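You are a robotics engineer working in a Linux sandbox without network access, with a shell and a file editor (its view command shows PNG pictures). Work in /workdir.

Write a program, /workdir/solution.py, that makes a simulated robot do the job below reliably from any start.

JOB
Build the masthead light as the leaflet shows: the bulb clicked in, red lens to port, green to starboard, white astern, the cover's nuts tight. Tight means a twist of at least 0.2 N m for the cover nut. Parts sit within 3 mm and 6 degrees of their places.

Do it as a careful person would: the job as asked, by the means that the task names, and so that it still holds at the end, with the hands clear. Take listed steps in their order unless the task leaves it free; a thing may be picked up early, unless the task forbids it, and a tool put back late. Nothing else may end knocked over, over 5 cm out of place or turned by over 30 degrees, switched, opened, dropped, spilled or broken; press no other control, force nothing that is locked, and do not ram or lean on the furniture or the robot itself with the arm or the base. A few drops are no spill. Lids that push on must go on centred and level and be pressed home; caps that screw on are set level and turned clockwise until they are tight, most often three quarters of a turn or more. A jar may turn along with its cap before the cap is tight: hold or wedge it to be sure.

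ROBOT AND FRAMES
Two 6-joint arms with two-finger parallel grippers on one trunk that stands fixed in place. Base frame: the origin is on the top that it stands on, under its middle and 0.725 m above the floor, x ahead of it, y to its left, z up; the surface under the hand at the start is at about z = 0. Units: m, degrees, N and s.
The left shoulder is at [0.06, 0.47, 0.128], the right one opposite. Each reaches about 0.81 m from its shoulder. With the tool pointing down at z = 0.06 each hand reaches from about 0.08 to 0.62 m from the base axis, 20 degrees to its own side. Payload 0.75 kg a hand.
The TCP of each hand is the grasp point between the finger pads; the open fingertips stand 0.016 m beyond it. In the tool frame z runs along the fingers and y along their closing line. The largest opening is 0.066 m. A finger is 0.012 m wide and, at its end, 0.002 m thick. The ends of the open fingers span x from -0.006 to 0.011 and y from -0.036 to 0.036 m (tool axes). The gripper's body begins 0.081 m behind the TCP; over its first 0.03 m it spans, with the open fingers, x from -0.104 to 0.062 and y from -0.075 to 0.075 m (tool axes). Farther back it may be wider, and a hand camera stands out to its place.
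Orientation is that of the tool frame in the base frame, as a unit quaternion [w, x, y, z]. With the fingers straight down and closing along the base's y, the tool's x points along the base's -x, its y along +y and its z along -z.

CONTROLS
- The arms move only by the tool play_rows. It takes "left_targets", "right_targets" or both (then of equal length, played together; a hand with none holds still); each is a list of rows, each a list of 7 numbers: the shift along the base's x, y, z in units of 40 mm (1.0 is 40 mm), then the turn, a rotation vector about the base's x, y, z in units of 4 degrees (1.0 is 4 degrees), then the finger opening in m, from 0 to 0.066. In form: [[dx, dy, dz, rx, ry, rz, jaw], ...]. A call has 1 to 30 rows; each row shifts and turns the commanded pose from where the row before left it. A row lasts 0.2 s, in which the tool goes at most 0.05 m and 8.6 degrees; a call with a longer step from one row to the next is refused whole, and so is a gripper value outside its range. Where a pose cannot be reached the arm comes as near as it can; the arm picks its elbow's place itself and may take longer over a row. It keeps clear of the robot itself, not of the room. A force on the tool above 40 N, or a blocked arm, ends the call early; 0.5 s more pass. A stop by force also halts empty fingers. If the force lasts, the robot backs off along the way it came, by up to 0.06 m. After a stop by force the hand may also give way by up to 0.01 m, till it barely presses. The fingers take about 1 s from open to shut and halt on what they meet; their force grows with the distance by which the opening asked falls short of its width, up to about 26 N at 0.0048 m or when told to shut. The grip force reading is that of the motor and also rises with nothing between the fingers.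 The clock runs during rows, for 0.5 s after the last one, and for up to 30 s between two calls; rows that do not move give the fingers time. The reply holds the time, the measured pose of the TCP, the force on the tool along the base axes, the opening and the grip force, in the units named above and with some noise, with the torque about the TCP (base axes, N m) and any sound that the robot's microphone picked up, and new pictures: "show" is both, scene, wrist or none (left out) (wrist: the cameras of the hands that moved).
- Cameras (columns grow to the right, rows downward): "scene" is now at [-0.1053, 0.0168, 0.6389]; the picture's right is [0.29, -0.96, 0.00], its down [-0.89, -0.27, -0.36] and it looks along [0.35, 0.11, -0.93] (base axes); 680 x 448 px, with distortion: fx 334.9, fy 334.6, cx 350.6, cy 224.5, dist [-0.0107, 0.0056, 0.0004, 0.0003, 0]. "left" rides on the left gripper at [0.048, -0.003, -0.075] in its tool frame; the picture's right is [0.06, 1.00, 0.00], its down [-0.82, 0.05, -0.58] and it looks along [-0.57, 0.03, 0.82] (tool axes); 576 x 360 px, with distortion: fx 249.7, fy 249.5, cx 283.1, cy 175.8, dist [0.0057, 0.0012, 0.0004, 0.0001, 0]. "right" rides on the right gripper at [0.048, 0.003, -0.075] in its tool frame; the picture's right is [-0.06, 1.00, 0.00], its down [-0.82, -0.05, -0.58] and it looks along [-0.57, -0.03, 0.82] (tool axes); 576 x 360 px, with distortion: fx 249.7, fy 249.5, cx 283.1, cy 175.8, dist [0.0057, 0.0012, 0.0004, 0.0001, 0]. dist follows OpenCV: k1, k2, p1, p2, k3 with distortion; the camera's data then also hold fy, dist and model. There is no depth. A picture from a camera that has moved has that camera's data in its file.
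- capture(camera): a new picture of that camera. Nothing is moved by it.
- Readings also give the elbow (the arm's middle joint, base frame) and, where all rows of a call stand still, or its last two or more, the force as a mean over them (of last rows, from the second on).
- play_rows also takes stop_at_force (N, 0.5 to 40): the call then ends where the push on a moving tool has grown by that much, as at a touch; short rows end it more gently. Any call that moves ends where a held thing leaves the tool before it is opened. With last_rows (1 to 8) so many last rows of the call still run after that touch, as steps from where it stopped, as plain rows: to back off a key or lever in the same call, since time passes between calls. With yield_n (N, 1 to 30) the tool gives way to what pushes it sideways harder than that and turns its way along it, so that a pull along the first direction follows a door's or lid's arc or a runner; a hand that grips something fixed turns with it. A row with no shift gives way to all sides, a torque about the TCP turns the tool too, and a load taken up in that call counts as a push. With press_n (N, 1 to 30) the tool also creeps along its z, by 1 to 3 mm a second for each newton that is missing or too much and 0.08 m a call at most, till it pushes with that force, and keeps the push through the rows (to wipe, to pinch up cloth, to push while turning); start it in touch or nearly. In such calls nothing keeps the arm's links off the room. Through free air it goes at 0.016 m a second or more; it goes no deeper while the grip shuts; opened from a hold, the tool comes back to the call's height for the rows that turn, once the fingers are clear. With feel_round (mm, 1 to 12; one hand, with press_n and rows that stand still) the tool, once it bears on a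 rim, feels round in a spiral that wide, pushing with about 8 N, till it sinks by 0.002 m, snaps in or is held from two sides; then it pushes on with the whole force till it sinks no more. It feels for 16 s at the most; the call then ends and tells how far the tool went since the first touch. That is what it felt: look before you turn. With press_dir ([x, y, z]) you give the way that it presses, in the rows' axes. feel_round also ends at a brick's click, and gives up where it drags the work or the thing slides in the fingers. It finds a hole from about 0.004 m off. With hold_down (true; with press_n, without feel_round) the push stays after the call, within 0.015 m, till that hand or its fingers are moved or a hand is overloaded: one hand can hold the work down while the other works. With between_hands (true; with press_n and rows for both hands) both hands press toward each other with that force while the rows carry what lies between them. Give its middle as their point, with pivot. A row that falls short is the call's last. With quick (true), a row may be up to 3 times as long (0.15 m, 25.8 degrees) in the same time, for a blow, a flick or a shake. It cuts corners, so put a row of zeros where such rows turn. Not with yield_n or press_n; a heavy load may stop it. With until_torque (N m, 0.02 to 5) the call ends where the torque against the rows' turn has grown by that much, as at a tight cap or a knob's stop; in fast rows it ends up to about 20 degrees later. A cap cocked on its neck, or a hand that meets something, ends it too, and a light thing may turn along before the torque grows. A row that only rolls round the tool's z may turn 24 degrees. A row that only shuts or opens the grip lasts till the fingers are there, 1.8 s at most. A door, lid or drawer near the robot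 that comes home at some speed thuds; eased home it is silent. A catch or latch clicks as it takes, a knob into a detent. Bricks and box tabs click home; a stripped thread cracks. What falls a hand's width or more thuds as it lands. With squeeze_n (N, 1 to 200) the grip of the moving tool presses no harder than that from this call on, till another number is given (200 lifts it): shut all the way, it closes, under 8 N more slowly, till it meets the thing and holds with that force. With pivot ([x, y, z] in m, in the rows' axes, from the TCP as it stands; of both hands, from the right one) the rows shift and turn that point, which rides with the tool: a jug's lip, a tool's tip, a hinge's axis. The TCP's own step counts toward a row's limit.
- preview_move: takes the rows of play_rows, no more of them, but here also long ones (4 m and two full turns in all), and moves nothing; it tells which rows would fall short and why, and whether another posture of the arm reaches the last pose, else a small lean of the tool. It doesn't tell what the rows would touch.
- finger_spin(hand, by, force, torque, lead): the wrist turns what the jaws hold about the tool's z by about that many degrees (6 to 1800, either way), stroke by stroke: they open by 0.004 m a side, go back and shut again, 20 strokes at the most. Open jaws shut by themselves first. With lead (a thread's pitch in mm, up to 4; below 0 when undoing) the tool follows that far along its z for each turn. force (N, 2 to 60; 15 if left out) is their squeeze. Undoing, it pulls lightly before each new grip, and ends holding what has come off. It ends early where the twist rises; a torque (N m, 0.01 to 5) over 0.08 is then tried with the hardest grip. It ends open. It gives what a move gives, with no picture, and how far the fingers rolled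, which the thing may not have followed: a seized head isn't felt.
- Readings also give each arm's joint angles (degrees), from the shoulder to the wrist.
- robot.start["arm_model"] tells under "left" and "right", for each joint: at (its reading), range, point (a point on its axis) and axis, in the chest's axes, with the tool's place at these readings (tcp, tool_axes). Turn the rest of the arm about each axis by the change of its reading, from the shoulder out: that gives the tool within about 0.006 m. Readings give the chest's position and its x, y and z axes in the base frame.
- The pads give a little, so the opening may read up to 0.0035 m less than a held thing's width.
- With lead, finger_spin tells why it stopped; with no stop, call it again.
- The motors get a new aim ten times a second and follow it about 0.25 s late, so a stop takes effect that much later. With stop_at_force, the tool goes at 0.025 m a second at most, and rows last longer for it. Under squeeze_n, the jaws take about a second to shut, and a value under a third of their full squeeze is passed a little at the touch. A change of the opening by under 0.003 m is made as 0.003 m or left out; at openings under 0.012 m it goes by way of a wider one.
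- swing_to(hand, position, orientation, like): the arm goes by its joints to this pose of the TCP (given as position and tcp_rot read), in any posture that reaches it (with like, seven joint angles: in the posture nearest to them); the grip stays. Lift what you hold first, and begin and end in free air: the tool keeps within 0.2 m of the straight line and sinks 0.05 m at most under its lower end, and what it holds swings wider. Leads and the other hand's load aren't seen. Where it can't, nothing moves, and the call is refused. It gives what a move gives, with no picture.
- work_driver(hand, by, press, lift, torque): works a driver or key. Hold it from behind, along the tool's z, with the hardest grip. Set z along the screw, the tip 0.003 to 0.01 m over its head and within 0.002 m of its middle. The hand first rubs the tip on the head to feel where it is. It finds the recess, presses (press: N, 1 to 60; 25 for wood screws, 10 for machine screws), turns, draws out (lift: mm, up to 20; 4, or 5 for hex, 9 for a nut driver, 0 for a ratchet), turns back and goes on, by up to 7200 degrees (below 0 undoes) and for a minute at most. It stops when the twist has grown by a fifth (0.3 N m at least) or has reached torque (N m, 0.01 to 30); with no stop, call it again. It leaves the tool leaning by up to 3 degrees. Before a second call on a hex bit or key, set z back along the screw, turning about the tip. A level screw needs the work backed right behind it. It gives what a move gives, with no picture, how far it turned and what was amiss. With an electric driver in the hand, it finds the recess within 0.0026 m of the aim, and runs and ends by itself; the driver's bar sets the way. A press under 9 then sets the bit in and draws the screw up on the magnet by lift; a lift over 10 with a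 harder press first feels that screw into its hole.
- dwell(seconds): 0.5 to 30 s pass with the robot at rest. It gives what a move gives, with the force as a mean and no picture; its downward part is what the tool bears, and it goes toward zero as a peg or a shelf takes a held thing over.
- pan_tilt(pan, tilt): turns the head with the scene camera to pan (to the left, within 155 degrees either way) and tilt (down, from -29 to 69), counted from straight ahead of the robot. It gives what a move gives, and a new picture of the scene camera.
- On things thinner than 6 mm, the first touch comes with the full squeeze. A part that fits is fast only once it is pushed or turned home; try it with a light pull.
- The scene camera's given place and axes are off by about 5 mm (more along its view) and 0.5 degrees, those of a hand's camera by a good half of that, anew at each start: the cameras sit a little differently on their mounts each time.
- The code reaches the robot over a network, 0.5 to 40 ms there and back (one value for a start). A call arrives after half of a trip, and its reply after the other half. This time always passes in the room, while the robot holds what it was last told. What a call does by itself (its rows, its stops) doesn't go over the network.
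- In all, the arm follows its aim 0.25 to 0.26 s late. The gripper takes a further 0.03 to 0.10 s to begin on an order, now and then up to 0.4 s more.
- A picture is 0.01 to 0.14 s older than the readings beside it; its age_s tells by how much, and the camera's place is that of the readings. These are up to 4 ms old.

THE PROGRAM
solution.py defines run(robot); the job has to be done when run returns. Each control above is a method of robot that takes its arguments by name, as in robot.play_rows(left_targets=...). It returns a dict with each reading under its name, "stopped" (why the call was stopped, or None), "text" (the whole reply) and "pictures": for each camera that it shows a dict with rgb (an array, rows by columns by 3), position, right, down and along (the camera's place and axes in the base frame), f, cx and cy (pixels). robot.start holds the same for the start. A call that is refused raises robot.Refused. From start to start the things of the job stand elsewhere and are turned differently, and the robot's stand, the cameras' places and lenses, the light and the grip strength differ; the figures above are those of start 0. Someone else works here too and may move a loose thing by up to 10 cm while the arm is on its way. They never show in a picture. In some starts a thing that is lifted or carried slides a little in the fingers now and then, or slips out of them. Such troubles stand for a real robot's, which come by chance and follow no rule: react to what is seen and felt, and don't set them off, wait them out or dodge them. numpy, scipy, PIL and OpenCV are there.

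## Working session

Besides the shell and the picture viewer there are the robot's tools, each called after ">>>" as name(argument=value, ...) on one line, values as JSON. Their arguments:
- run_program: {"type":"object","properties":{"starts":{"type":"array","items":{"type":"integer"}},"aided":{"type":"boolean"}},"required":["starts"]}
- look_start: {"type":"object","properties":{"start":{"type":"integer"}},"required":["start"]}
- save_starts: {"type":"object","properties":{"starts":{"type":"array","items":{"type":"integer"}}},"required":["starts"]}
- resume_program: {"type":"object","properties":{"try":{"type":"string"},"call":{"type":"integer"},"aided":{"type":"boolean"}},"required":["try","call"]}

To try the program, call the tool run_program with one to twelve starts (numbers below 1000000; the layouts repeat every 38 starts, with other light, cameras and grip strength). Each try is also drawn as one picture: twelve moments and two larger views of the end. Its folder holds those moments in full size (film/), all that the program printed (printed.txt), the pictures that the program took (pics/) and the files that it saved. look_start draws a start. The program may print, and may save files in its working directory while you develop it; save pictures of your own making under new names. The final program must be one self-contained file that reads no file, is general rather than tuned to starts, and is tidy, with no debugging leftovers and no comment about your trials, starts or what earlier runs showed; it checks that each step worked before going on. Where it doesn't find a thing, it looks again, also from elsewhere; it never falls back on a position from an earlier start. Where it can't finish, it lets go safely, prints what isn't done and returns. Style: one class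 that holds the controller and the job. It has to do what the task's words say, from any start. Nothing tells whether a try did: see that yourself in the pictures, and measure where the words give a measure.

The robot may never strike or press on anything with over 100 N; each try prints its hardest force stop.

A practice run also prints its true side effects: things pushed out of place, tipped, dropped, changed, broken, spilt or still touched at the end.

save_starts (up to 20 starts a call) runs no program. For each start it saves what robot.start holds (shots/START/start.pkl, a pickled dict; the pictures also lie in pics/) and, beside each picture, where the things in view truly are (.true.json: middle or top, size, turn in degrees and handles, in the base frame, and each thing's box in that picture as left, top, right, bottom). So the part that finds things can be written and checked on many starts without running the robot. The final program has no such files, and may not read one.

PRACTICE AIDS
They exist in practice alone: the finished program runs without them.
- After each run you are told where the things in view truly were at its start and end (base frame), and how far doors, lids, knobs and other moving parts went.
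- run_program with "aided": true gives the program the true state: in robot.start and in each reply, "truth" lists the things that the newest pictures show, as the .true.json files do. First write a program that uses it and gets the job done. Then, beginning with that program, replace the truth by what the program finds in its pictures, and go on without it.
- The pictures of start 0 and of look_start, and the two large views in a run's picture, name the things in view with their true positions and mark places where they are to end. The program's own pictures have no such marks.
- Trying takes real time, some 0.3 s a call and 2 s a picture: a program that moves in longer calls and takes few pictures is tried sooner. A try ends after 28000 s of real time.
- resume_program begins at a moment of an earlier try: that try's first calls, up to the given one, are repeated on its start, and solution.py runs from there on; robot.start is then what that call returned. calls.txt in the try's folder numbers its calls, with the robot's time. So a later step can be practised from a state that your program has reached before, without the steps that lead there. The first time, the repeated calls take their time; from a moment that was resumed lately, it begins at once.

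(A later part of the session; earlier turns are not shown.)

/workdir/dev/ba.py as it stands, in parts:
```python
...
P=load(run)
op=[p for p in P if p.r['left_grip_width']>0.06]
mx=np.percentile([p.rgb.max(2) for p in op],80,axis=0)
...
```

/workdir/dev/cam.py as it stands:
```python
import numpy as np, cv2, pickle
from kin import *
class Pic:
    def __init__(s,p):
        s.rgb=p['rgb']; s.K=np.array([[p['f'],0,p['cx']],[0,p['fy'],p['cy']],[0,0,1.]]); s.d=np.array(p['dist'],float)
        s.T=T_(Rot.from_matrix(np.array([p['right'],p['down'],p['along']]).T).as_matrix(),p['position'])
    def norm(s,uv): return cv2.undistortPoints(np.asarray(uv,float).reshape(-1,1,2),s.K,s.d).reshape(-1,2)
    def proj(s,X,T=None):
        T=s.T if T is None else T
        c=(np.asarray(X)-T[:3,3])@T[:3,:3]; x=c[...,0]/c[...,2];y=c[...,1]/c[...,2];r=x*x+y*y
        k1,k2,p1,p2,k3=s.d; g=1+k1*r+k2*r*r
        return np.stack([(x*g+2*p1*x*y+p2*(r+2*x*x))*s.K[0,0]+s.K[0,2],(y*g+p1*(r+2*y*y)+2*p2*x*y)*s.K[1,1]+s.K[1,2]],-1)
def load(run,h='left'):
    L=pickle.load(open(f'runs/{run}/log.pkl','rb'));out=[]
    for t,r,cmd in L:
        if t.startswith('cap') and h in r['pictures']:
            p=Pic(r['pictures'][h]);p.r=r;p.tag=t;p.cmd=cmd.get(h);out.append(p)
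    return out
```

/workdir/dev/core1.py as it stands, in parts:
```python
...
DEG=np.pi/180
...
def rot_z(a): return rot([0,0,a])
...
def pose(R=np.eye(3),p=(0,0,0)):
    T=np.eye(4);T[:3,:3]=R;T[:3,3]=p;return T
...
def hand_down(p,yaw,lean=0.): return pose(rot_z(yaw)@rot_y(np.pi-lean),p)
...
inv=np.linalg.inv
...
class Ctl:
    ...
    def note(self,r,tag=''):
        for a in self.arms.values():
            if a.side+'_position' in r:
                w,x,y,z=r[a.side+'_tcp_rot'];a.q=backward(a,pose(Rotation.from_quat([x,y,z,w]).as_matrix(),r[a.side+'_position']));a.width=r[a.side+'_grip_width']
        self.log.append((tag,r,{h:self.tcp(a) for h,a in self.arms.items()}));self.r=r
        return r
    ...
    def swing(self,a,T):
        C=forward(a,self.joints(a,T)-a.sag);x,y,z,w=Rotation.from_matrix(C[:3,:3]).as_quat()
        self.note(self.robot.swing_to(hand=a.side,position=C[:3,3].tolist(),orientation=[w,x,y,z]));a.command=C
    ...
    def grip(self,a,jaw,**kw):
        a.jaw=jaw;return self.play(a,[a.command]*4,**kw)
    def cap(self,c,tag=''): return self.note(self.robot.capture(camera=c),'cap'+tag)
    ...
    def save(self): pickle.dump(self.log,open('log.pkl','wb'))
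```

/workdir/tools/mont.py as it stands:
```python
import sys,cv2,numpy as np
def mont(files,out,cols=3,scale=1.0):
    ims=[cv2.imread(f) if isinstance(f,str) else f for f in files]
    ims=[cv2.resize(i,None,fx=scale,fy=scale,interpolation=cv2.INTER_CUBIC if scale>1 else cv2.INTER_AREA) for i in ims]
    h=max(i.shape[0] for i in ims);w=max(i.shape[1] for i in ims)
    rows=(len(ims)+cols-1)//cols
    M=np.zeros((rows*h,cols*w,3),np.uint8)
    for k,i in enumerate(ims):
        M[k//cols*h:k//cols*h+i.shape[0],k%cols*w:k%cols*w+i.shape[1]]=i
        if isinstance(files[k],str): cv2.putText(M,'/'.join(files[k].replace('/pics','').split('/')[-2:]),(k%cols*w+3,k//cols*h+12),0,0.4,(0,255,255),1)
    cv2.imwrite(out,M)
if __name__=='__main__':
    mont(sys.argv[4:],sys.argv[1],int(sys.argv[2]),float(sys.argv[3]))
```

View /workdir/view/m.png

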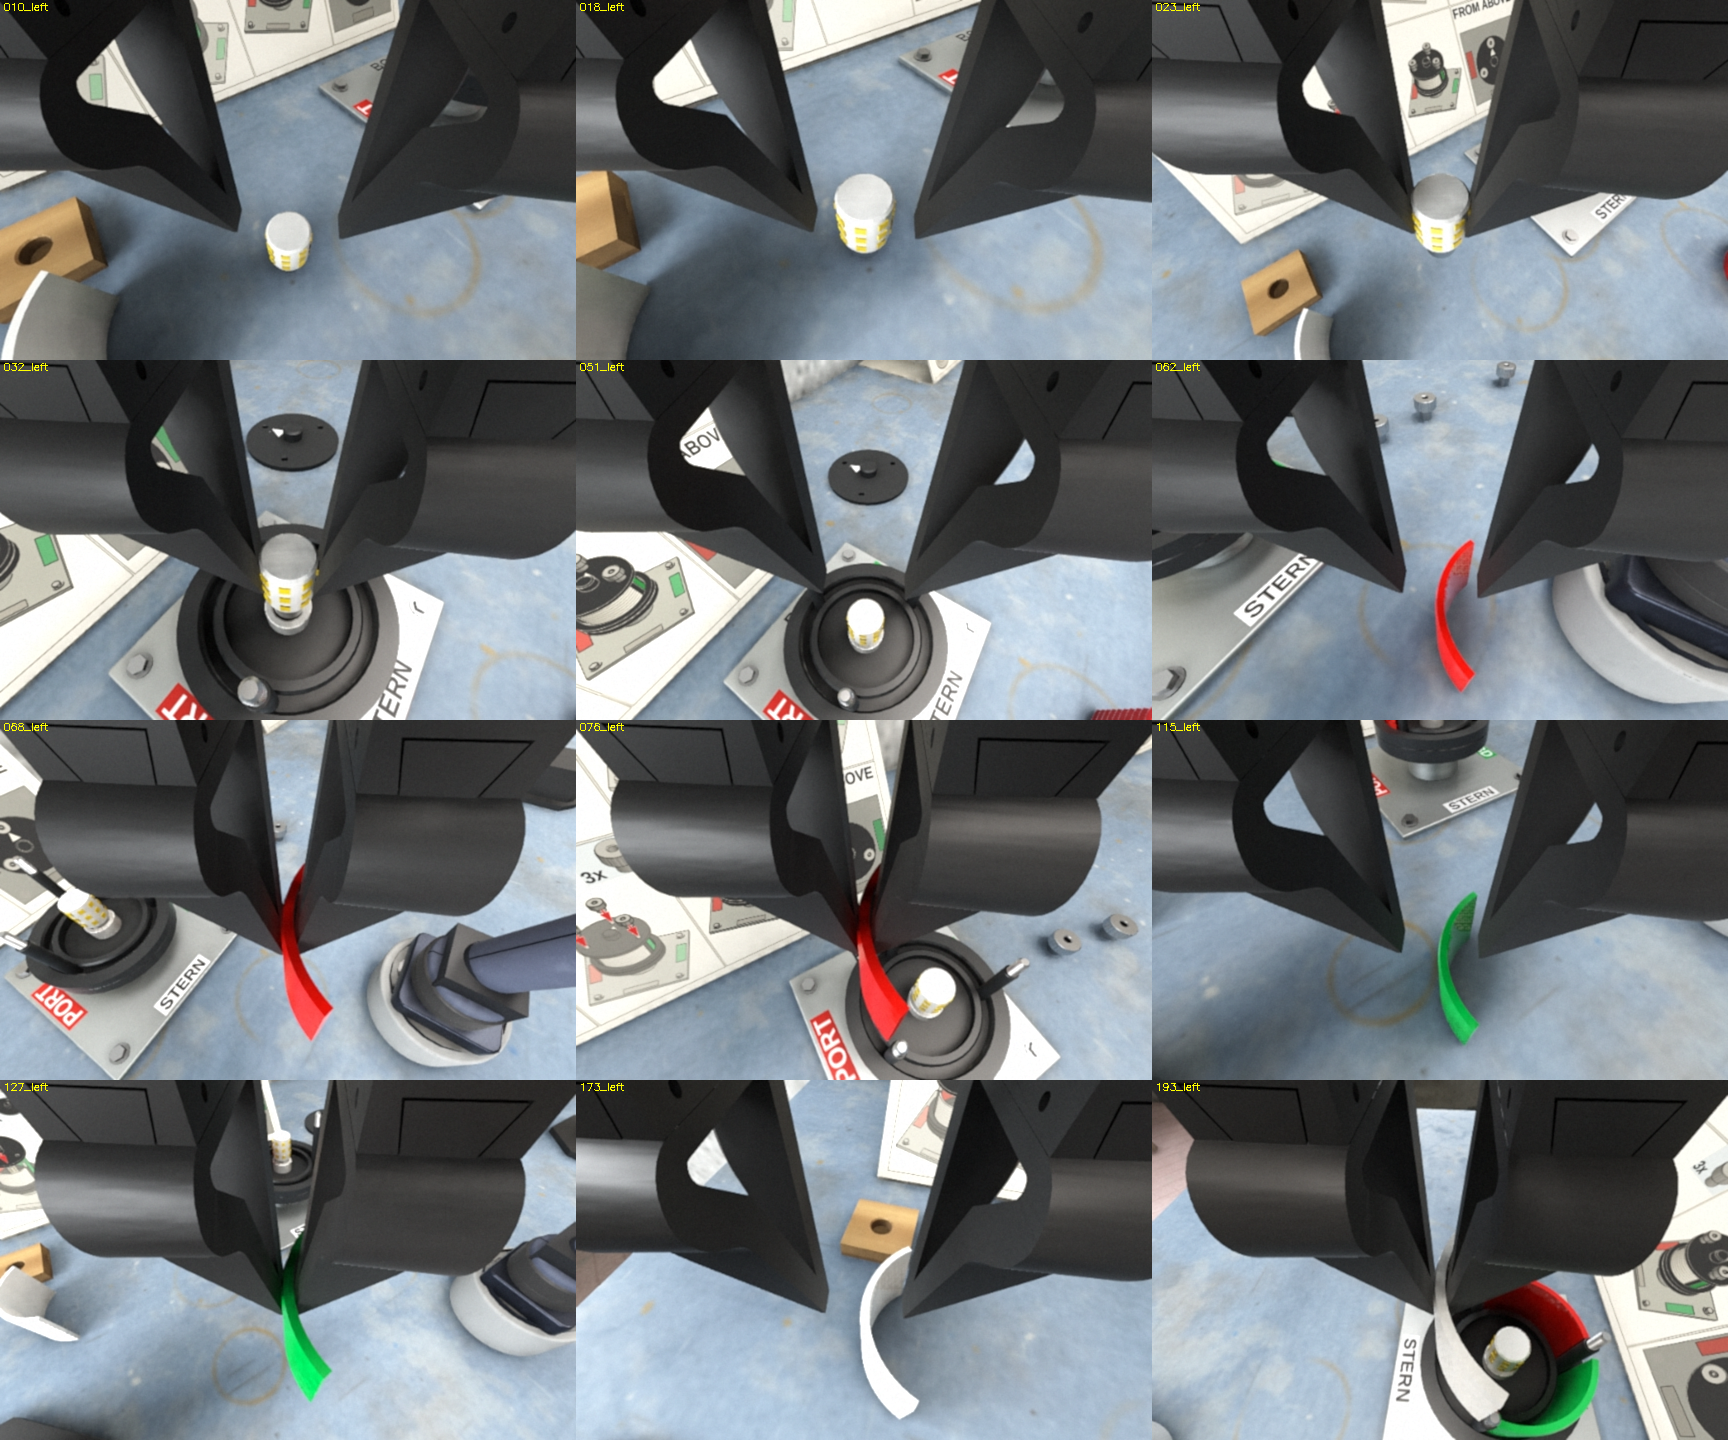

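View /workdir/view/m2.png

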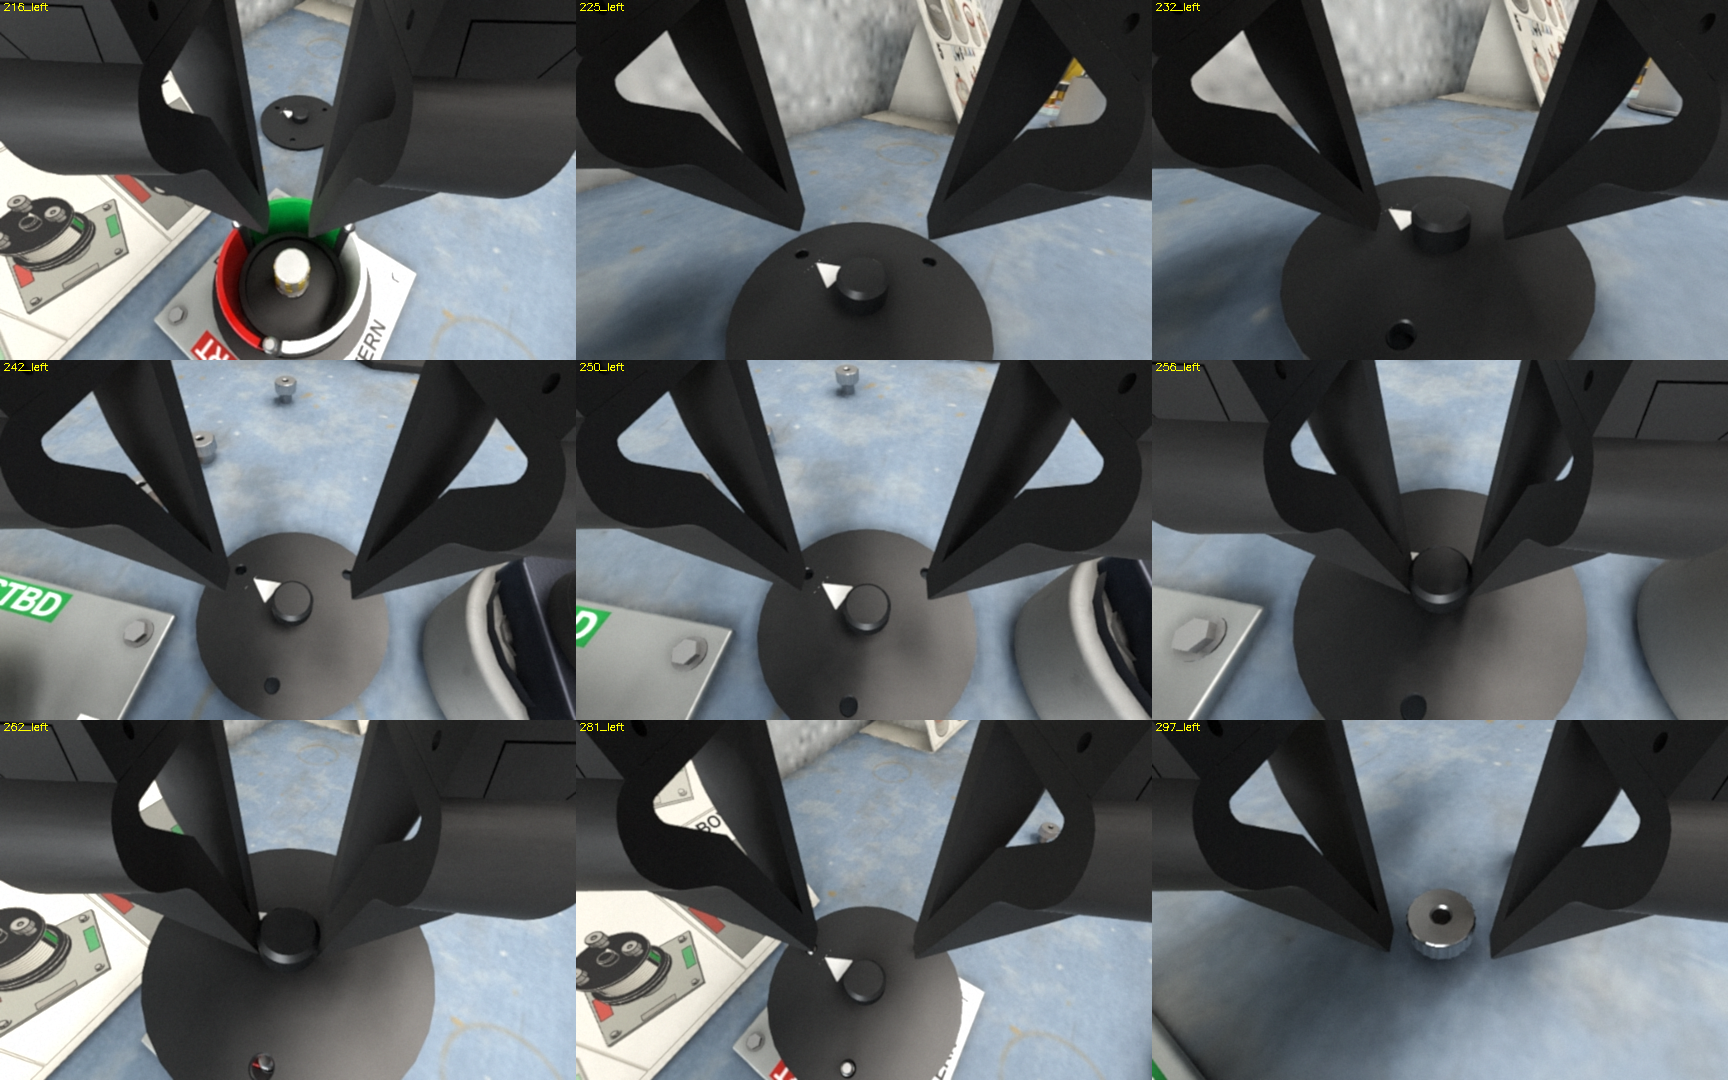

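```bash
cd /workdir && python - <<'E'
import json,pickle,cv2,sys,numpy as np
sys.path.insert(0,'tools')
from mont import mont
ims=[]
for s in (1,7,9,13,19,21,28,36,37):
    d=pickle.load(open(f'shots/{s}/start.pkl','rb'));i=d['pictures']['scene']['rgb'][...,::-1].copy();cv2.putText(i,str(s),(5,20),0,.7,(0,255,255),2);ims.append(i)
mont(ims,'view/m.png',3,1)
for s in (0,2,3,17,19,21,36):
    for t in json.load(open(f'shots/{s}/pics/000_scene.true.json'))['things']:
        if t['name'] in('leaflet',) or s==0: print(s,{k:v for k,v in t.items() if k!='box'})
E
```

```text
0 {'name': 'red lens', 'centre': [0.094, 0.069, 0.025], 'size': [0.018, 0.067, 0.05], 'yaw': 27.0, 'tilt': 0, 'foot_top_z': [0.0, 0.05]}
0 {'name': 'green lens', 'centre': [0.064, 0.22, 0.025], 'size': [0.018, 0.067, 0.05], 'yaw': 53.0, 'tilt': 0, 'foot_top_z': [0.0, 0.05]}
0 {'name': 'white lens', 'centre': [0.244, 0.399, 0.025], 'size': [0.024, 0.077, 0.05], 'yaw': 102.0, 'tilt': 0, 'foot_top_z': [0.0, 0.05]}
0 {'name': 'light cover', 'centre': [0.406, -0.097, 0.01], 'size': [0.114, 0.114, 0.019], 'yaw': -91.0, 'tilt': 0, 'foot_top_z': [0.0, 0.019]}
0 {'name': 'led bulb', 'centre': [0.242, 0.307, 0.022], 'size': [0.021, 0.021, 0.044], 'yaw': 91.0, 'tilt': 0, 'foot_top_z': [0.0, 0.044]}
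0 {'name': 'cover nut', 'centre': [0.242, -0.129, 0.012], 'size': [0.025, 0.025, 0.023], 'yaw': -42.0, 'tilt': 0, 'foot_top_z': [0.0, 0.023]}
0 {'name': 'cover nut', 'centre': [0.197, -0.256, 0.012], 'size': [0.025, 0.025, 0.023], 'yaw': -164.0, 'tilt': 0, 'foot_top_z': [0.0, 0.023]}
0 {'name': 'cover nut', 'centre': [0.258, -0.065, 0.012], 'size': [0.025, 0.025, 0.023], 'yaw': 110.0, 'tilt': 0, 'foot_top_z': [0.0, 0.023]}
0 {'name': 'leaflet', 'centre': [0.545, -0.62, 0.133], 'size': [0.42, 0.193, 0.265], 'yaw': -90.0, 'tilt': 0, 'foot_top_z': [0.0, 0.265]}
0 {'name': 'bulb block', 'centre': [0.328, 0.42, 0.007], 'size': [0.05, 0.05, 0.014], 'yaw': -90.0, 'tilt': 0, 'foot_top_z': [0.0, 0.014]}
0 {'name': 'catch pot', 'centre': [0.278, -0.58, 0.043], 'size': [0.15, 0.15, 0.085], 'yaw': -90.0, 'tilt': 0, 'foot_top_z': [0.0, 0.085]}
0 {'name': 'liner cup', 'centre': [0.198, -0.42, 0.033], 'size': [0.056, 0.055, 0.066], 'yaw': -90.0, 'tilt': 0, 'foot_top_z': [0.0, 0.066]}
0 {'name': 'leaflet', 'centre': [0.495, 0.232, 0.133], 'size': [0.42, 0.193, 0.265], 'yaw': -90.0, 'tilt': 0, 'foot_top_z': [0.0, 0.265]}
0 {'name': 'pot lid', 'centre': [0.363, -0.78, 0.017], 'size': [0.148, 0.148, 0.033], 'yaw': -90.0, 'tilt': 0, 'foot_top_z': [0.0, 0.033]}
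2 {'name': 'leaflet', 'centre': [0.574, 0.183, 0.133], 'size': [0.42, 0.193, 0.265], 'yaw': -90.0, 'tilt': 0, 'foot_top_z': [0.0, 0.265]}
2 {'name': 'leaflet', 'centre': [0.595, -0.67, 0.133], 'size': [0.42, 0.193, 0.265], 'yaw': -90.0, 'tilt': 0, 'foot_top_z': [0.0, 0.265]}
3 {'name': 'leaflet', 'centre': [0.644, 0.114, 0.133], 'size': [0.42, 0.193, 0.265], 'yaw': -92.0, 'tilt': 0, 'foot_top_z': [0.0, 0.265]}
17 {'name': 'leaflet', 'centre': [0.569, 0.036, 0.133], 'size': [0.42, 0.193, 0.265], 'yaw': -92.0, 'tilt': 0, 'foot_top_z': [0.0, 0.265]}
19 {'name': 'leaflet', 'centre': [0.545, -0.62, 0.133], 'size': [0.42, 0.193, 0.265], 'yaw': -90.0, 'tilt': 0, 'foot_top_z': [0.0, 0.265]}
19 {'name': 'leaflet', 'centre': [0.542, 0.154, 0.133], 'size': [0.42, 0.193, 0.265], 'yaw': -90.0, 'tilt': 0, 'foot_top_z': [0.0, 0.265]}
21 {'name': 'leaflet', 'centre': [0.545, -0.62, 0.133], 'size': [0.42, 0.193, 0.265], 'yaw': -90.0, 'tilt': 0, 'foot_top_z': [0.0, 0.265]}
21 {'name': 'leaflet', 'centre': [0.505, 0.122, 0.133], 'size': [0.42, 0.193, 0.265], 'yaw': -85.0, 'tilt': 0, 'foot_top_z': [0.0, 0.265]}
36 {'name': 'leaflet', 'centre': [0.64, 0.123, 0.133], 'size': [0.42, 0.193, 0.265], 'yaw': -92.0, 'tilt': 0, 'foot_top_z': [0.0, 0.265]}
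```

View /workdir/view/m.png

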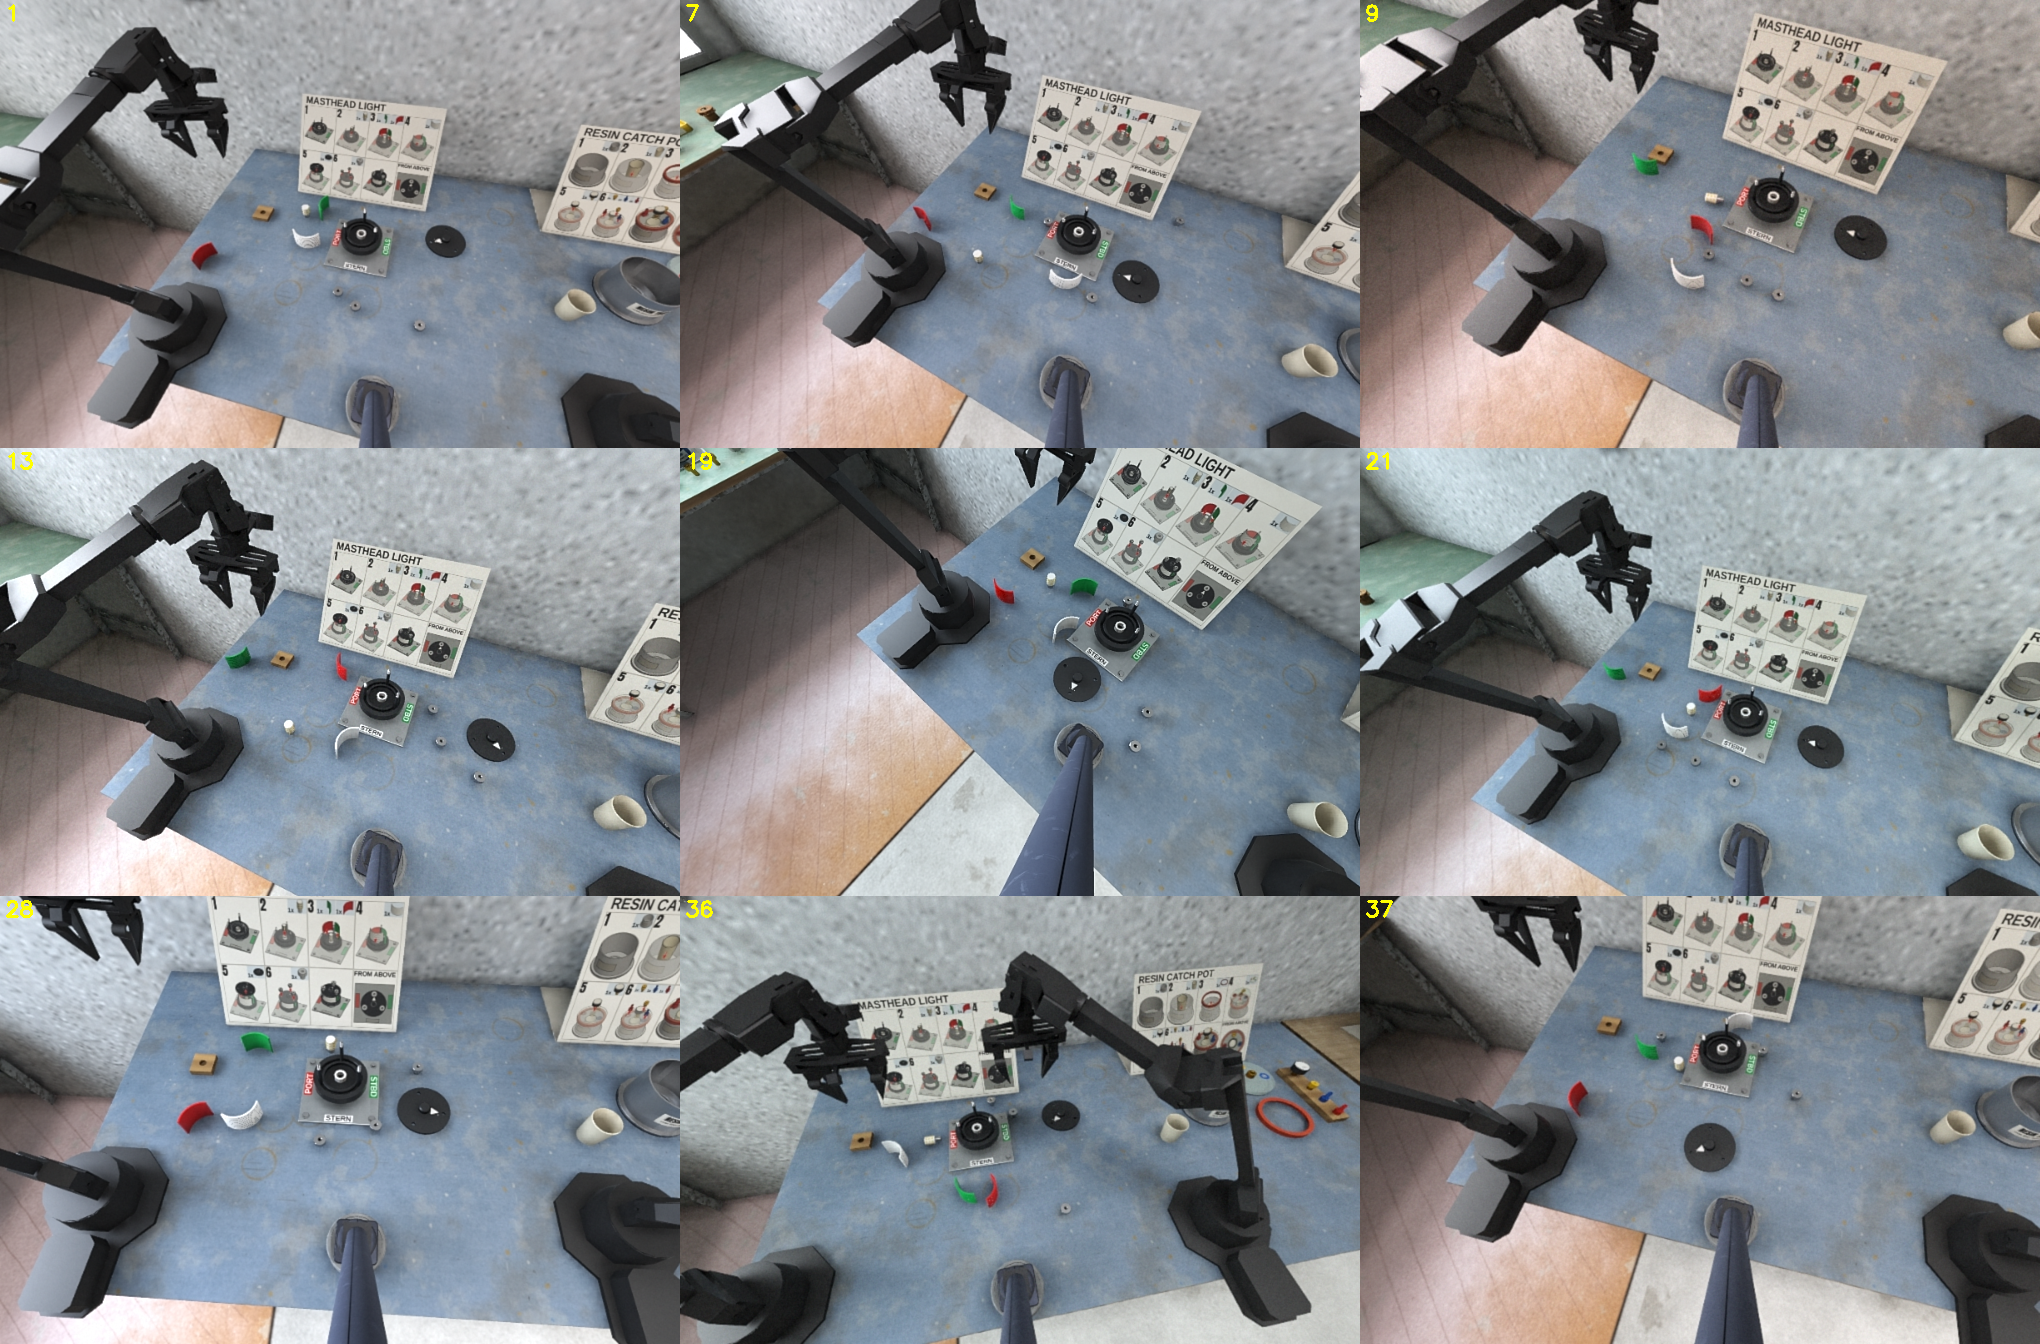

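```bash
cd /workdir && cat dev/core1.py > solution.py && cat >> solution.py <<'E'
def run(robot):
    c=Ctl(robot);L=c.arms['left'];L.offset=np.array([0,.49,-.61,.02,-3.31,2.65])*DEG
    try:
        c.note(robot.pan_tilt(pan=20,tilt=69))
        c.swing(L,hand_down([.30,.3,.33],-40*DEG,40*DEG))
        T=hand_down([.10,-.03,.36],-85*DEG,90*DEG)
        c.swing(L,T)
        for jaw,rolls in ((.066,(-180+10,-135,-90,-45,0,45,90,135)),(.03,(120,75,30,-15,-60,-105,-150))):
            c.grip(L,jaw)
            for r in rolls:
                c.swing(L,T@pose(rot_z(r*DEG)));c.cap('scene')
        c.swing(L,hand_down([.30,.3,.33],-40*DEG,40*DEG))
        c.swing(L,hand_down([.17,.30,.10],-100*DEG))
        for jaw in (.066,.045,.024,.004):
            c.grip(L,jaw);c.cap('left')
    finally: c.save()
E
```

```text
(no output)
```

>>> run_program(starts=[0], aided=true)

```text
start 0: the program ran to its end; ended at 39 s after 45 calls; force stops 0; side effects: none; picture: runs/010_start0/film.png
truly, at the start (base frame, m): red lens middle [0.094, 0.069, 0.025], turned 27.0 degrees; green lens middle [0.064, 0.22, 0.025], turned 53.0 degrees; white lens middle [0.244, 0.399, 0.025], turned 102.0 degrees; light cover middle [0.406, -0.097, 0.01], turned -91.0 degrees; led bulb middle [0.242, 0.307, 0.022], turned 91.0 degrees; cover nut middle [0.242, -0.129, 0.012], turned -42.0 degrees; cover nut middle [0.197, -0.256, 0.012], turned -164.0 degrees; cover nut middle [0.258, -0.065, 0.012], turned 110.0 degrees; leaflet middle [0.545, -0.62, 0.133], turned -90.0 degrees; bulb block middle [0.328, 0.42, 0.007], turned -90.0 degrees; catch pot middle [0.278, -0.58, 0.043], turned -90.0 degrees; liner cup middle [0.198, -0.42, 0.033], turned -90.0 degrees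; leaflet middle [0.495, 0.232, 0.133], turned -90.0 degrees; pot lid middle [0.363, -0.78, 0.017], turned -90.0 degrees
truly, at the end (base frame, m): red lens middle [0.094, 0.069, 0.025], turned 27.0 degrees; green lens middle [0.064, 0.22, 0.025], turned 53.0 degrees; light cover middle [0.406, -0.097, 0.01], turned -91.0 degrees; led bulb middle [0.242, 0.307, 0.022], turned 91.0 degrees; cover nut middle [0.242, -0.129, 0.012], turned -42.0 degrees; cover nut middle [0.197, -0.256, 0.012], turned -164.0 degrees; cover nut middle [0.258, -0.065, 0.012], turned 110.0 degrees; leaflet middle [0.545, -0.62, 0.133], turned -90.0 degrees; catch pot middle [0.278, -0.58, 0.043], turned -90.0 degrees; leaflet middle [0.495, 0.232, 0.133], turned -90.0 degrees; liner cup middle [0.198, -0.42, 0.033], turned -90.0 degrees; pot lid middle [0.363, -0.78, 0.017], turned -90.0 degrees
```

```bash
cd /workdir && python tools/mont.py view/m.png 3 1 $(ls runs/010_start0/pics/*scene.png | sed -n '3,8p')
```

```text
(no output)
```

View /workdir/view/m.png

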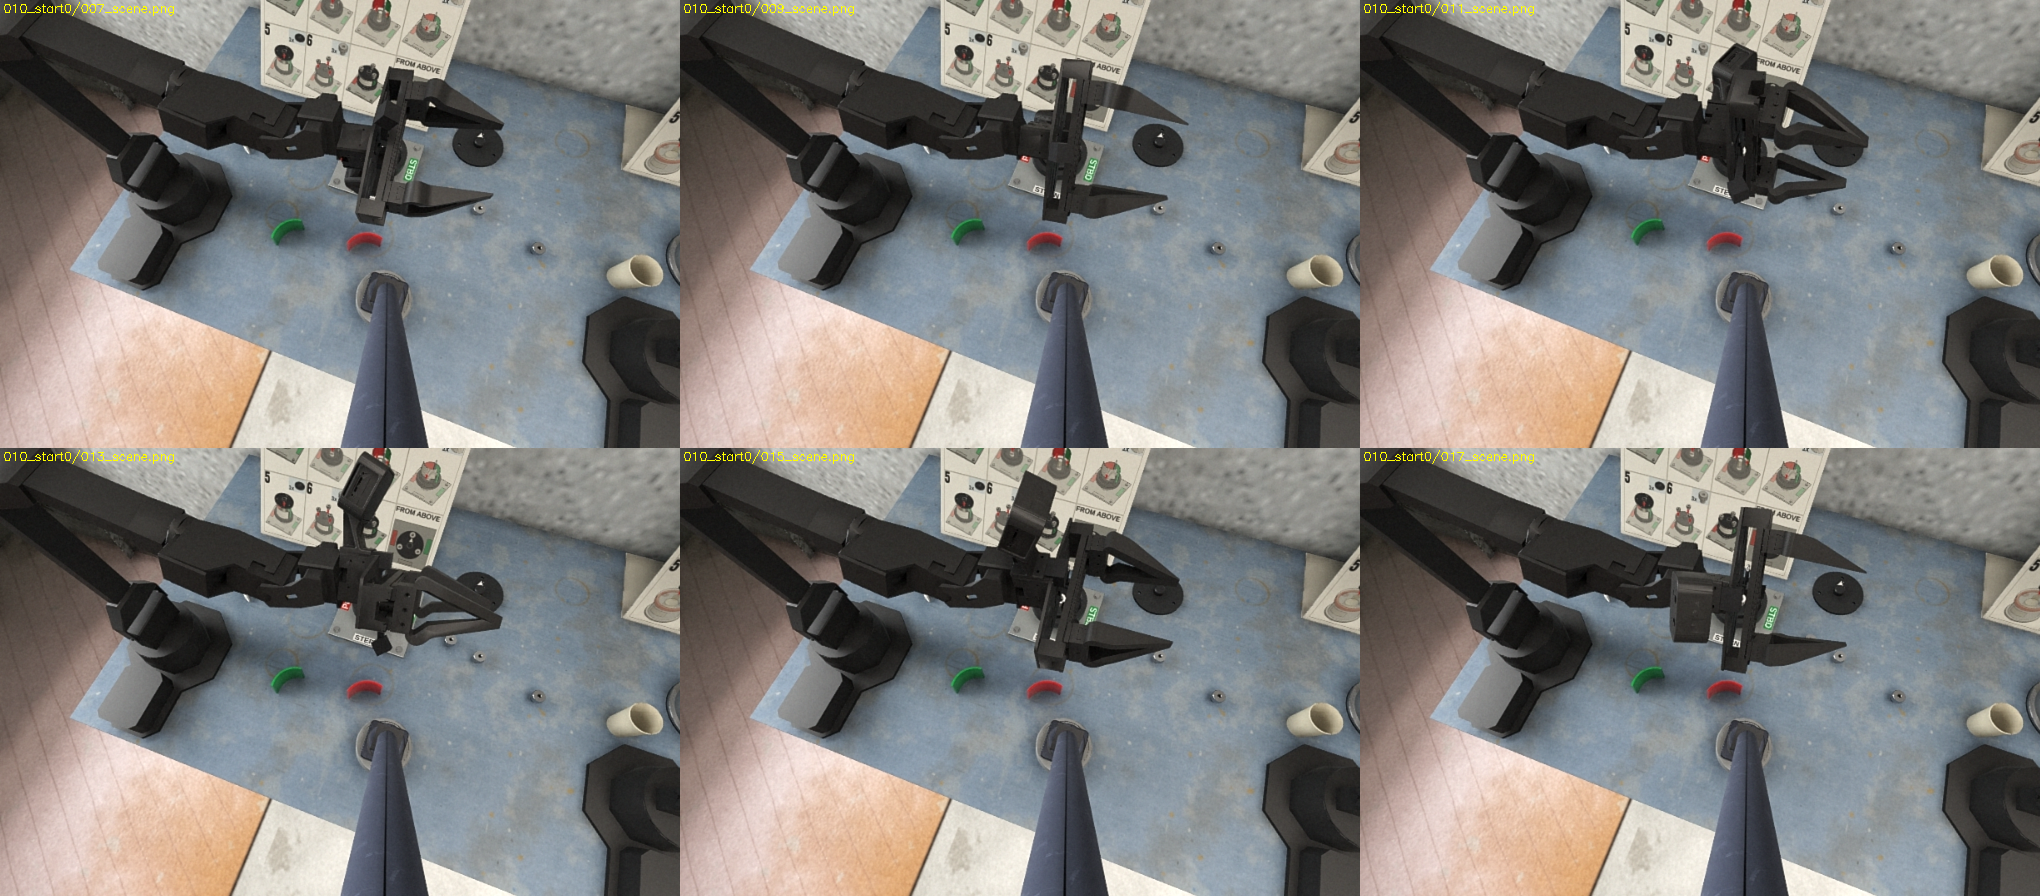

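```bash
cd /workdir && python - <<'E'
import sys;sys.path.insert(0,'dev')
from cam import *
L=pickle.load(open('runs/010_start0/log.pkl','rb'))
S=[(Pic(e[1]['pictures']['scene']),e[2]['left']) for e in L if e[0]=='cap' and 'scene' in e[1]['pictures']]
out=[]
for k,ax in ((3,0),(5,1),(7,0)):
    p,T=S[k];T=T.copy();T[0,3]-=.0143
    print(np.round(np.linalg.inv(T)@p.T[:,3],3))
    a,z=np.meshgrid(np.arange(-.14,.1,.0004),np.arange(-.24,.04,.0004));X=np.zeros(a.shape+(3,));X[...,ax]=a;X[...,2]=z
    u=p.proj(X@T[:3,:3].T+T[:3,3]).astype(np.float32);im=cv2.remap(p.rgb,u[...,0],u[...,1],cv2.INTER_CUBIC)[...,::-1];im=(255*(im/255.)**.6).astype(np.uint8).copy()
    for v in range(-140,100,20): x=int((v+140)*2.5);cv2.line(im,(x,0),(x,700),(0,160,0));cv2.putText(im,str(v),(x,12),0,.4,(0,255,255))
    for v in range(-240,40,20): y=int((v+240)*2.5);cv2.line(im,(0,y),(600,y),(0,160,0));cv2.putText(im,str(v),(0,y),0,.4,(0,255,255))
    out.append(im)
cv2.imwrite('view/m.png',np.hstack(out))
out=[]
for e in L:
    if e[0]=='cap' and 'left' in e[1]['pictures']:
        im=e[1]['pictures']['left']['rgb'][...,::-1];im=cv2.resize((255*(im/255.)**.6).astype(np.uint8),None,fx=1.5,fy=1.5,interpolation=cv2.INTER_CUBIC);out.append(im);print(e[1]['left_grip_width'])
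cv2.imwrite('view/m2.png',np.vstack([np.hstack(out[:2]),np.hstack(out[2:])]))
E
```

```text
[-0.066 -0.331 -0.07   1.   ]
[-0.331  0.063 -0.069  1.   ]
[ 0.067  0.331 -0.07   1.   ]Traceback (most recent call last):
  File "<stdin>", line 18, in <module>
KeyError: 'left_grip_width'
```

View /workdir/view/m.png

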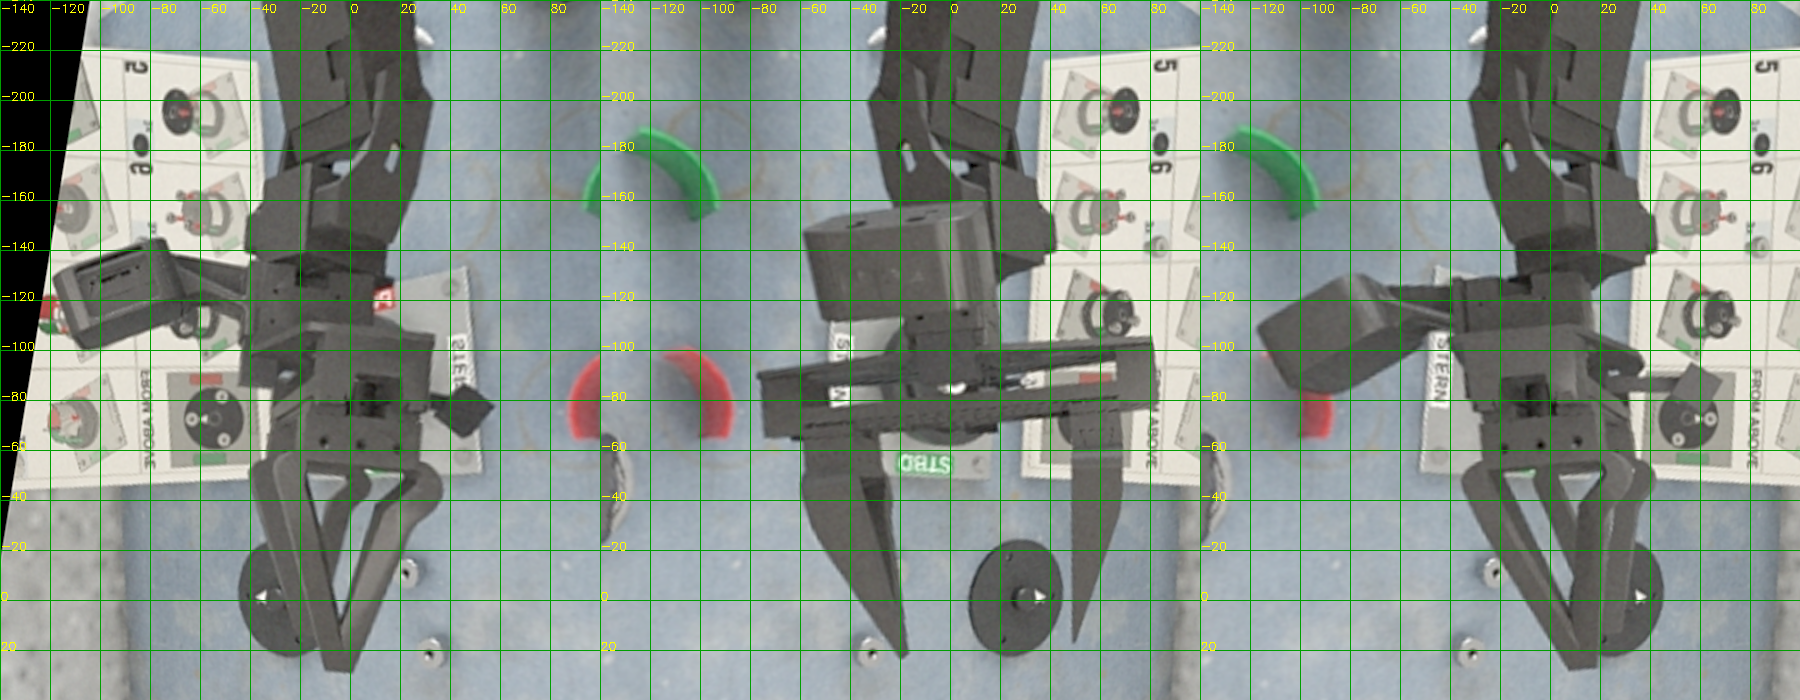

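View /workdir/view/m2.png

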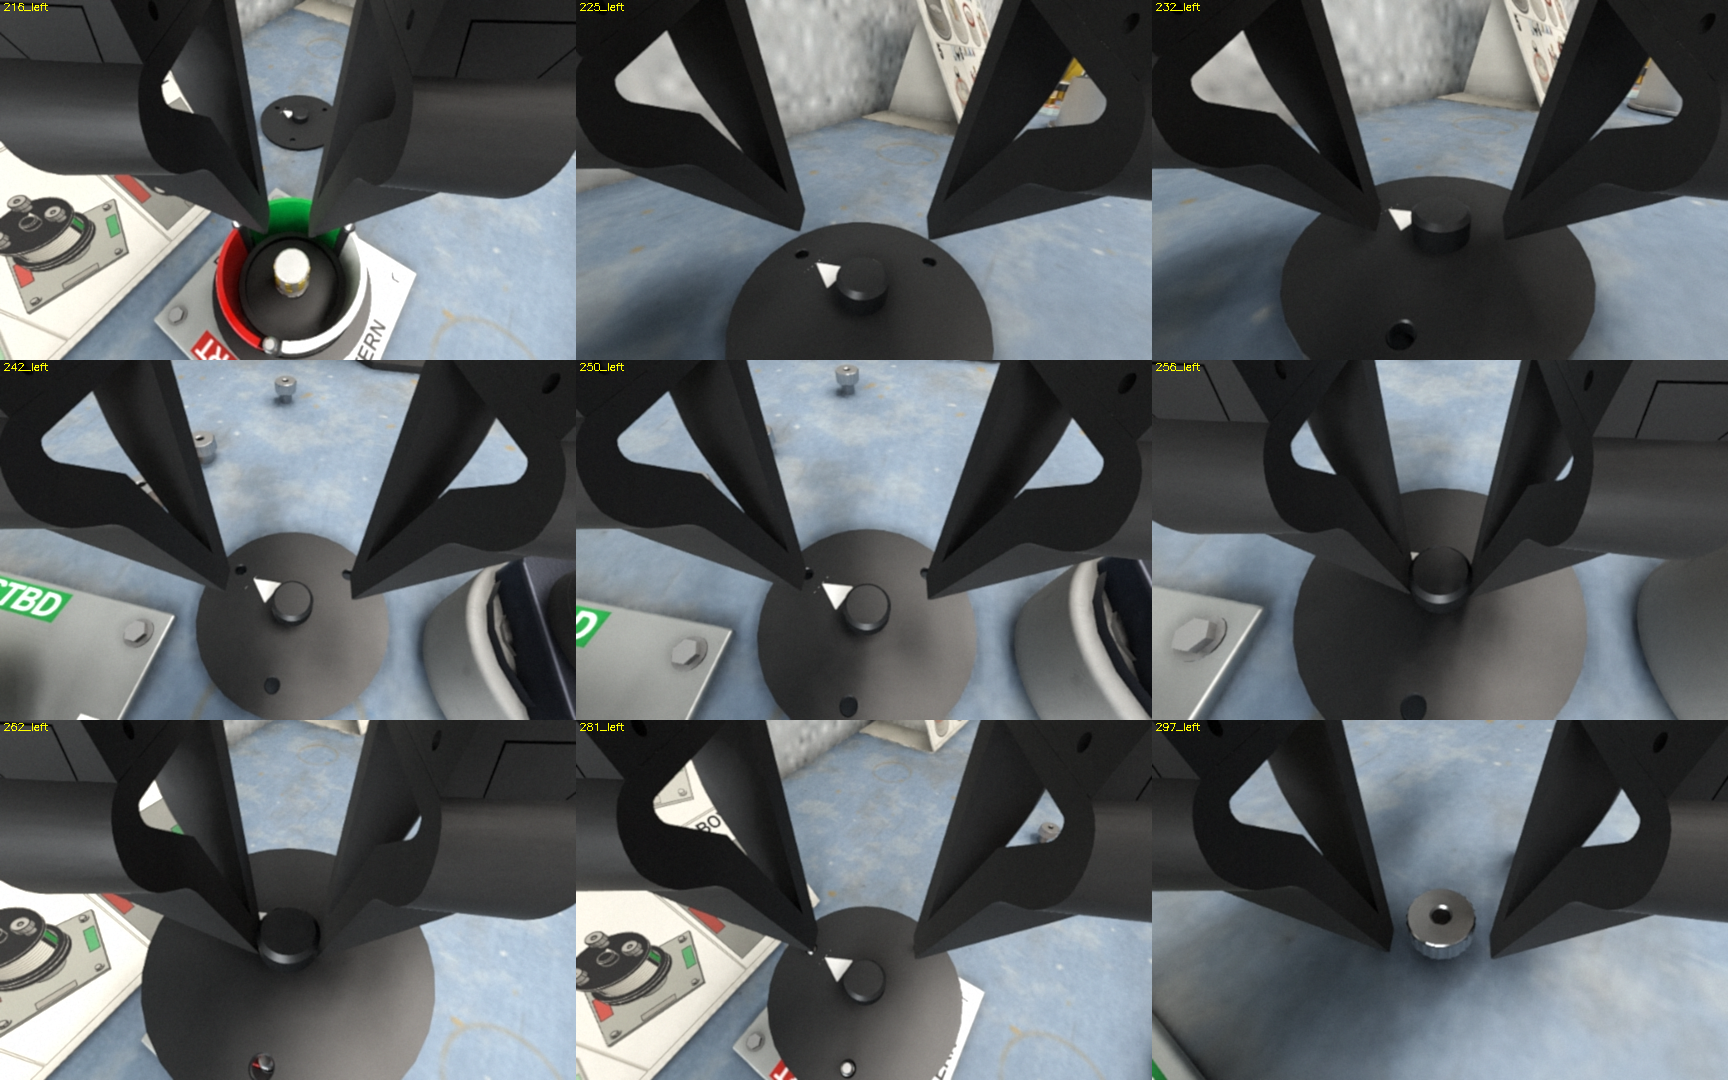

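```bash
cd /workdir && python - <<'E'
import sys;sys.path.insert(0,'dev')
from cam import *
L=pickle.load(open('runs/010_start0/log.pkl','rb'))
for e in L[:22]:
    if 'left_joint angles' in e[1]: print(e[1]['left_joint angles'])
print(L[-1][1].keys(),L[-1][1]['pictures']['left'].keys())
print([(j['range']) for j in L[0][1]['arm_model']['left']['joints']] if 'joints' in L[0][1]['arm_model']['left'] else L[0][1]['arm_model']['left'])
out=[]
for e in L:
    if e[0]=='cap' and 'left' in e[1]['pictures']:
        im=e[1]['pictures']['left']['rgb'][...,::-1];im=cv2.resize((255*(im/255.)**.6).astype(np.uint8),None,fx=1.25,fy=1.25,interpolation=cv2.INTER_CUBIC);out.append(im)
cv2.imwrite('view/m2.png',np.vstack([np.hstack(out[:2]),np.hstack(out[2:])]))
E
```

```text
[8.8, -22.5, 0.0, 96.9, -0.1, 106.4, 8.6]
[8.7, -22.5, 0.0, 96.9, -0.1, 106.4, 8.6]
[31.7, -35.0, 0.0, 110.7, 5.6, 68.7, -11.1]
[85.6, -9.5, 0.0, 113.7, 2.6, -16.7, -5.3]
[85.6, -9.5, 0.0, 113.7, 2.8, -16.8, -5.5]
[85.7, -9.4, 0.0, 113.8, 1.8, -17.4, 165.4]
[85.7, -9.4, 0.0, 113.8, 2.5, -17.3, 130.0]
[85.7, -9.4, 0.0, 113.8, 3.1, -17.3, 84.7]
[85.7, -9.4, 0.0, 113.9, 2.9, -17.2, 39.5]
[85.7, -9.4, 0.0, 113.9, 2.9, -17.3, -5.6]
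[85.7, -9.4, 0.0, 113.9, 2.8, -17.3, -50.0]
[85.7, -9.4, 0.0, 113.9, 3.2, -17.3, -95.9]
[85.7, -9.4, 0.0, 113.9, 3.1, -17.3, -140.8]
[85.7, -9.4, 0.0, 113.9, 3.4, -17.4, -141.0]
dict_keys(['stopped', 'text', 'taken', 'truth', 'pictures']) dict_keys(['position', 'right', 'down', 'along', 'f', 'cx', 'cy', 'fy', 'dist', 'model', 'age_s', 'rgb'])
{'at': [8.75, -22.53, 0.0, 96.86, -0.12, 106.41, 8.63], 'range': [[-175.0, 175.0], [-104.0, 70.0], [0.0, 0.0], [2.0, 178.0], [-175.0, 175.0], [-105.0, 126.0], [-175.0, 175.0]], 'point': [[0.06, 0.47, -0.048], [0.06, 0.47, 0.0], [0.06, 0.47, 0.0], [0.0007, 0.4791, 0.3], [0.1911, 0.4498, 0.354], [0.2862, 0.4352, 0.381], [0.2849, 0.4356, 0.2763]], 'axis': [[0.0, 0.0, -1.0], [0.1522, 0.9884, 0.0], [0.0, 0.0, 0.0], [0.1522, 0.9884, 0.0], [-0.9516, 0.1465, -0.2702], [0.1516, 0.9884, 0.0021], [0.0124, -0.004, 0.9999]], 'slides': [False, False, False, False, False, False, False], 'tcp': [0.2838, 0.436, 0.1813], 'tool_axes': [[-0.9999, 0.0008, 0.0116], [0.0008, 1.0, 0.004], [-0.0116, 0.004, -0.9999]]}
```

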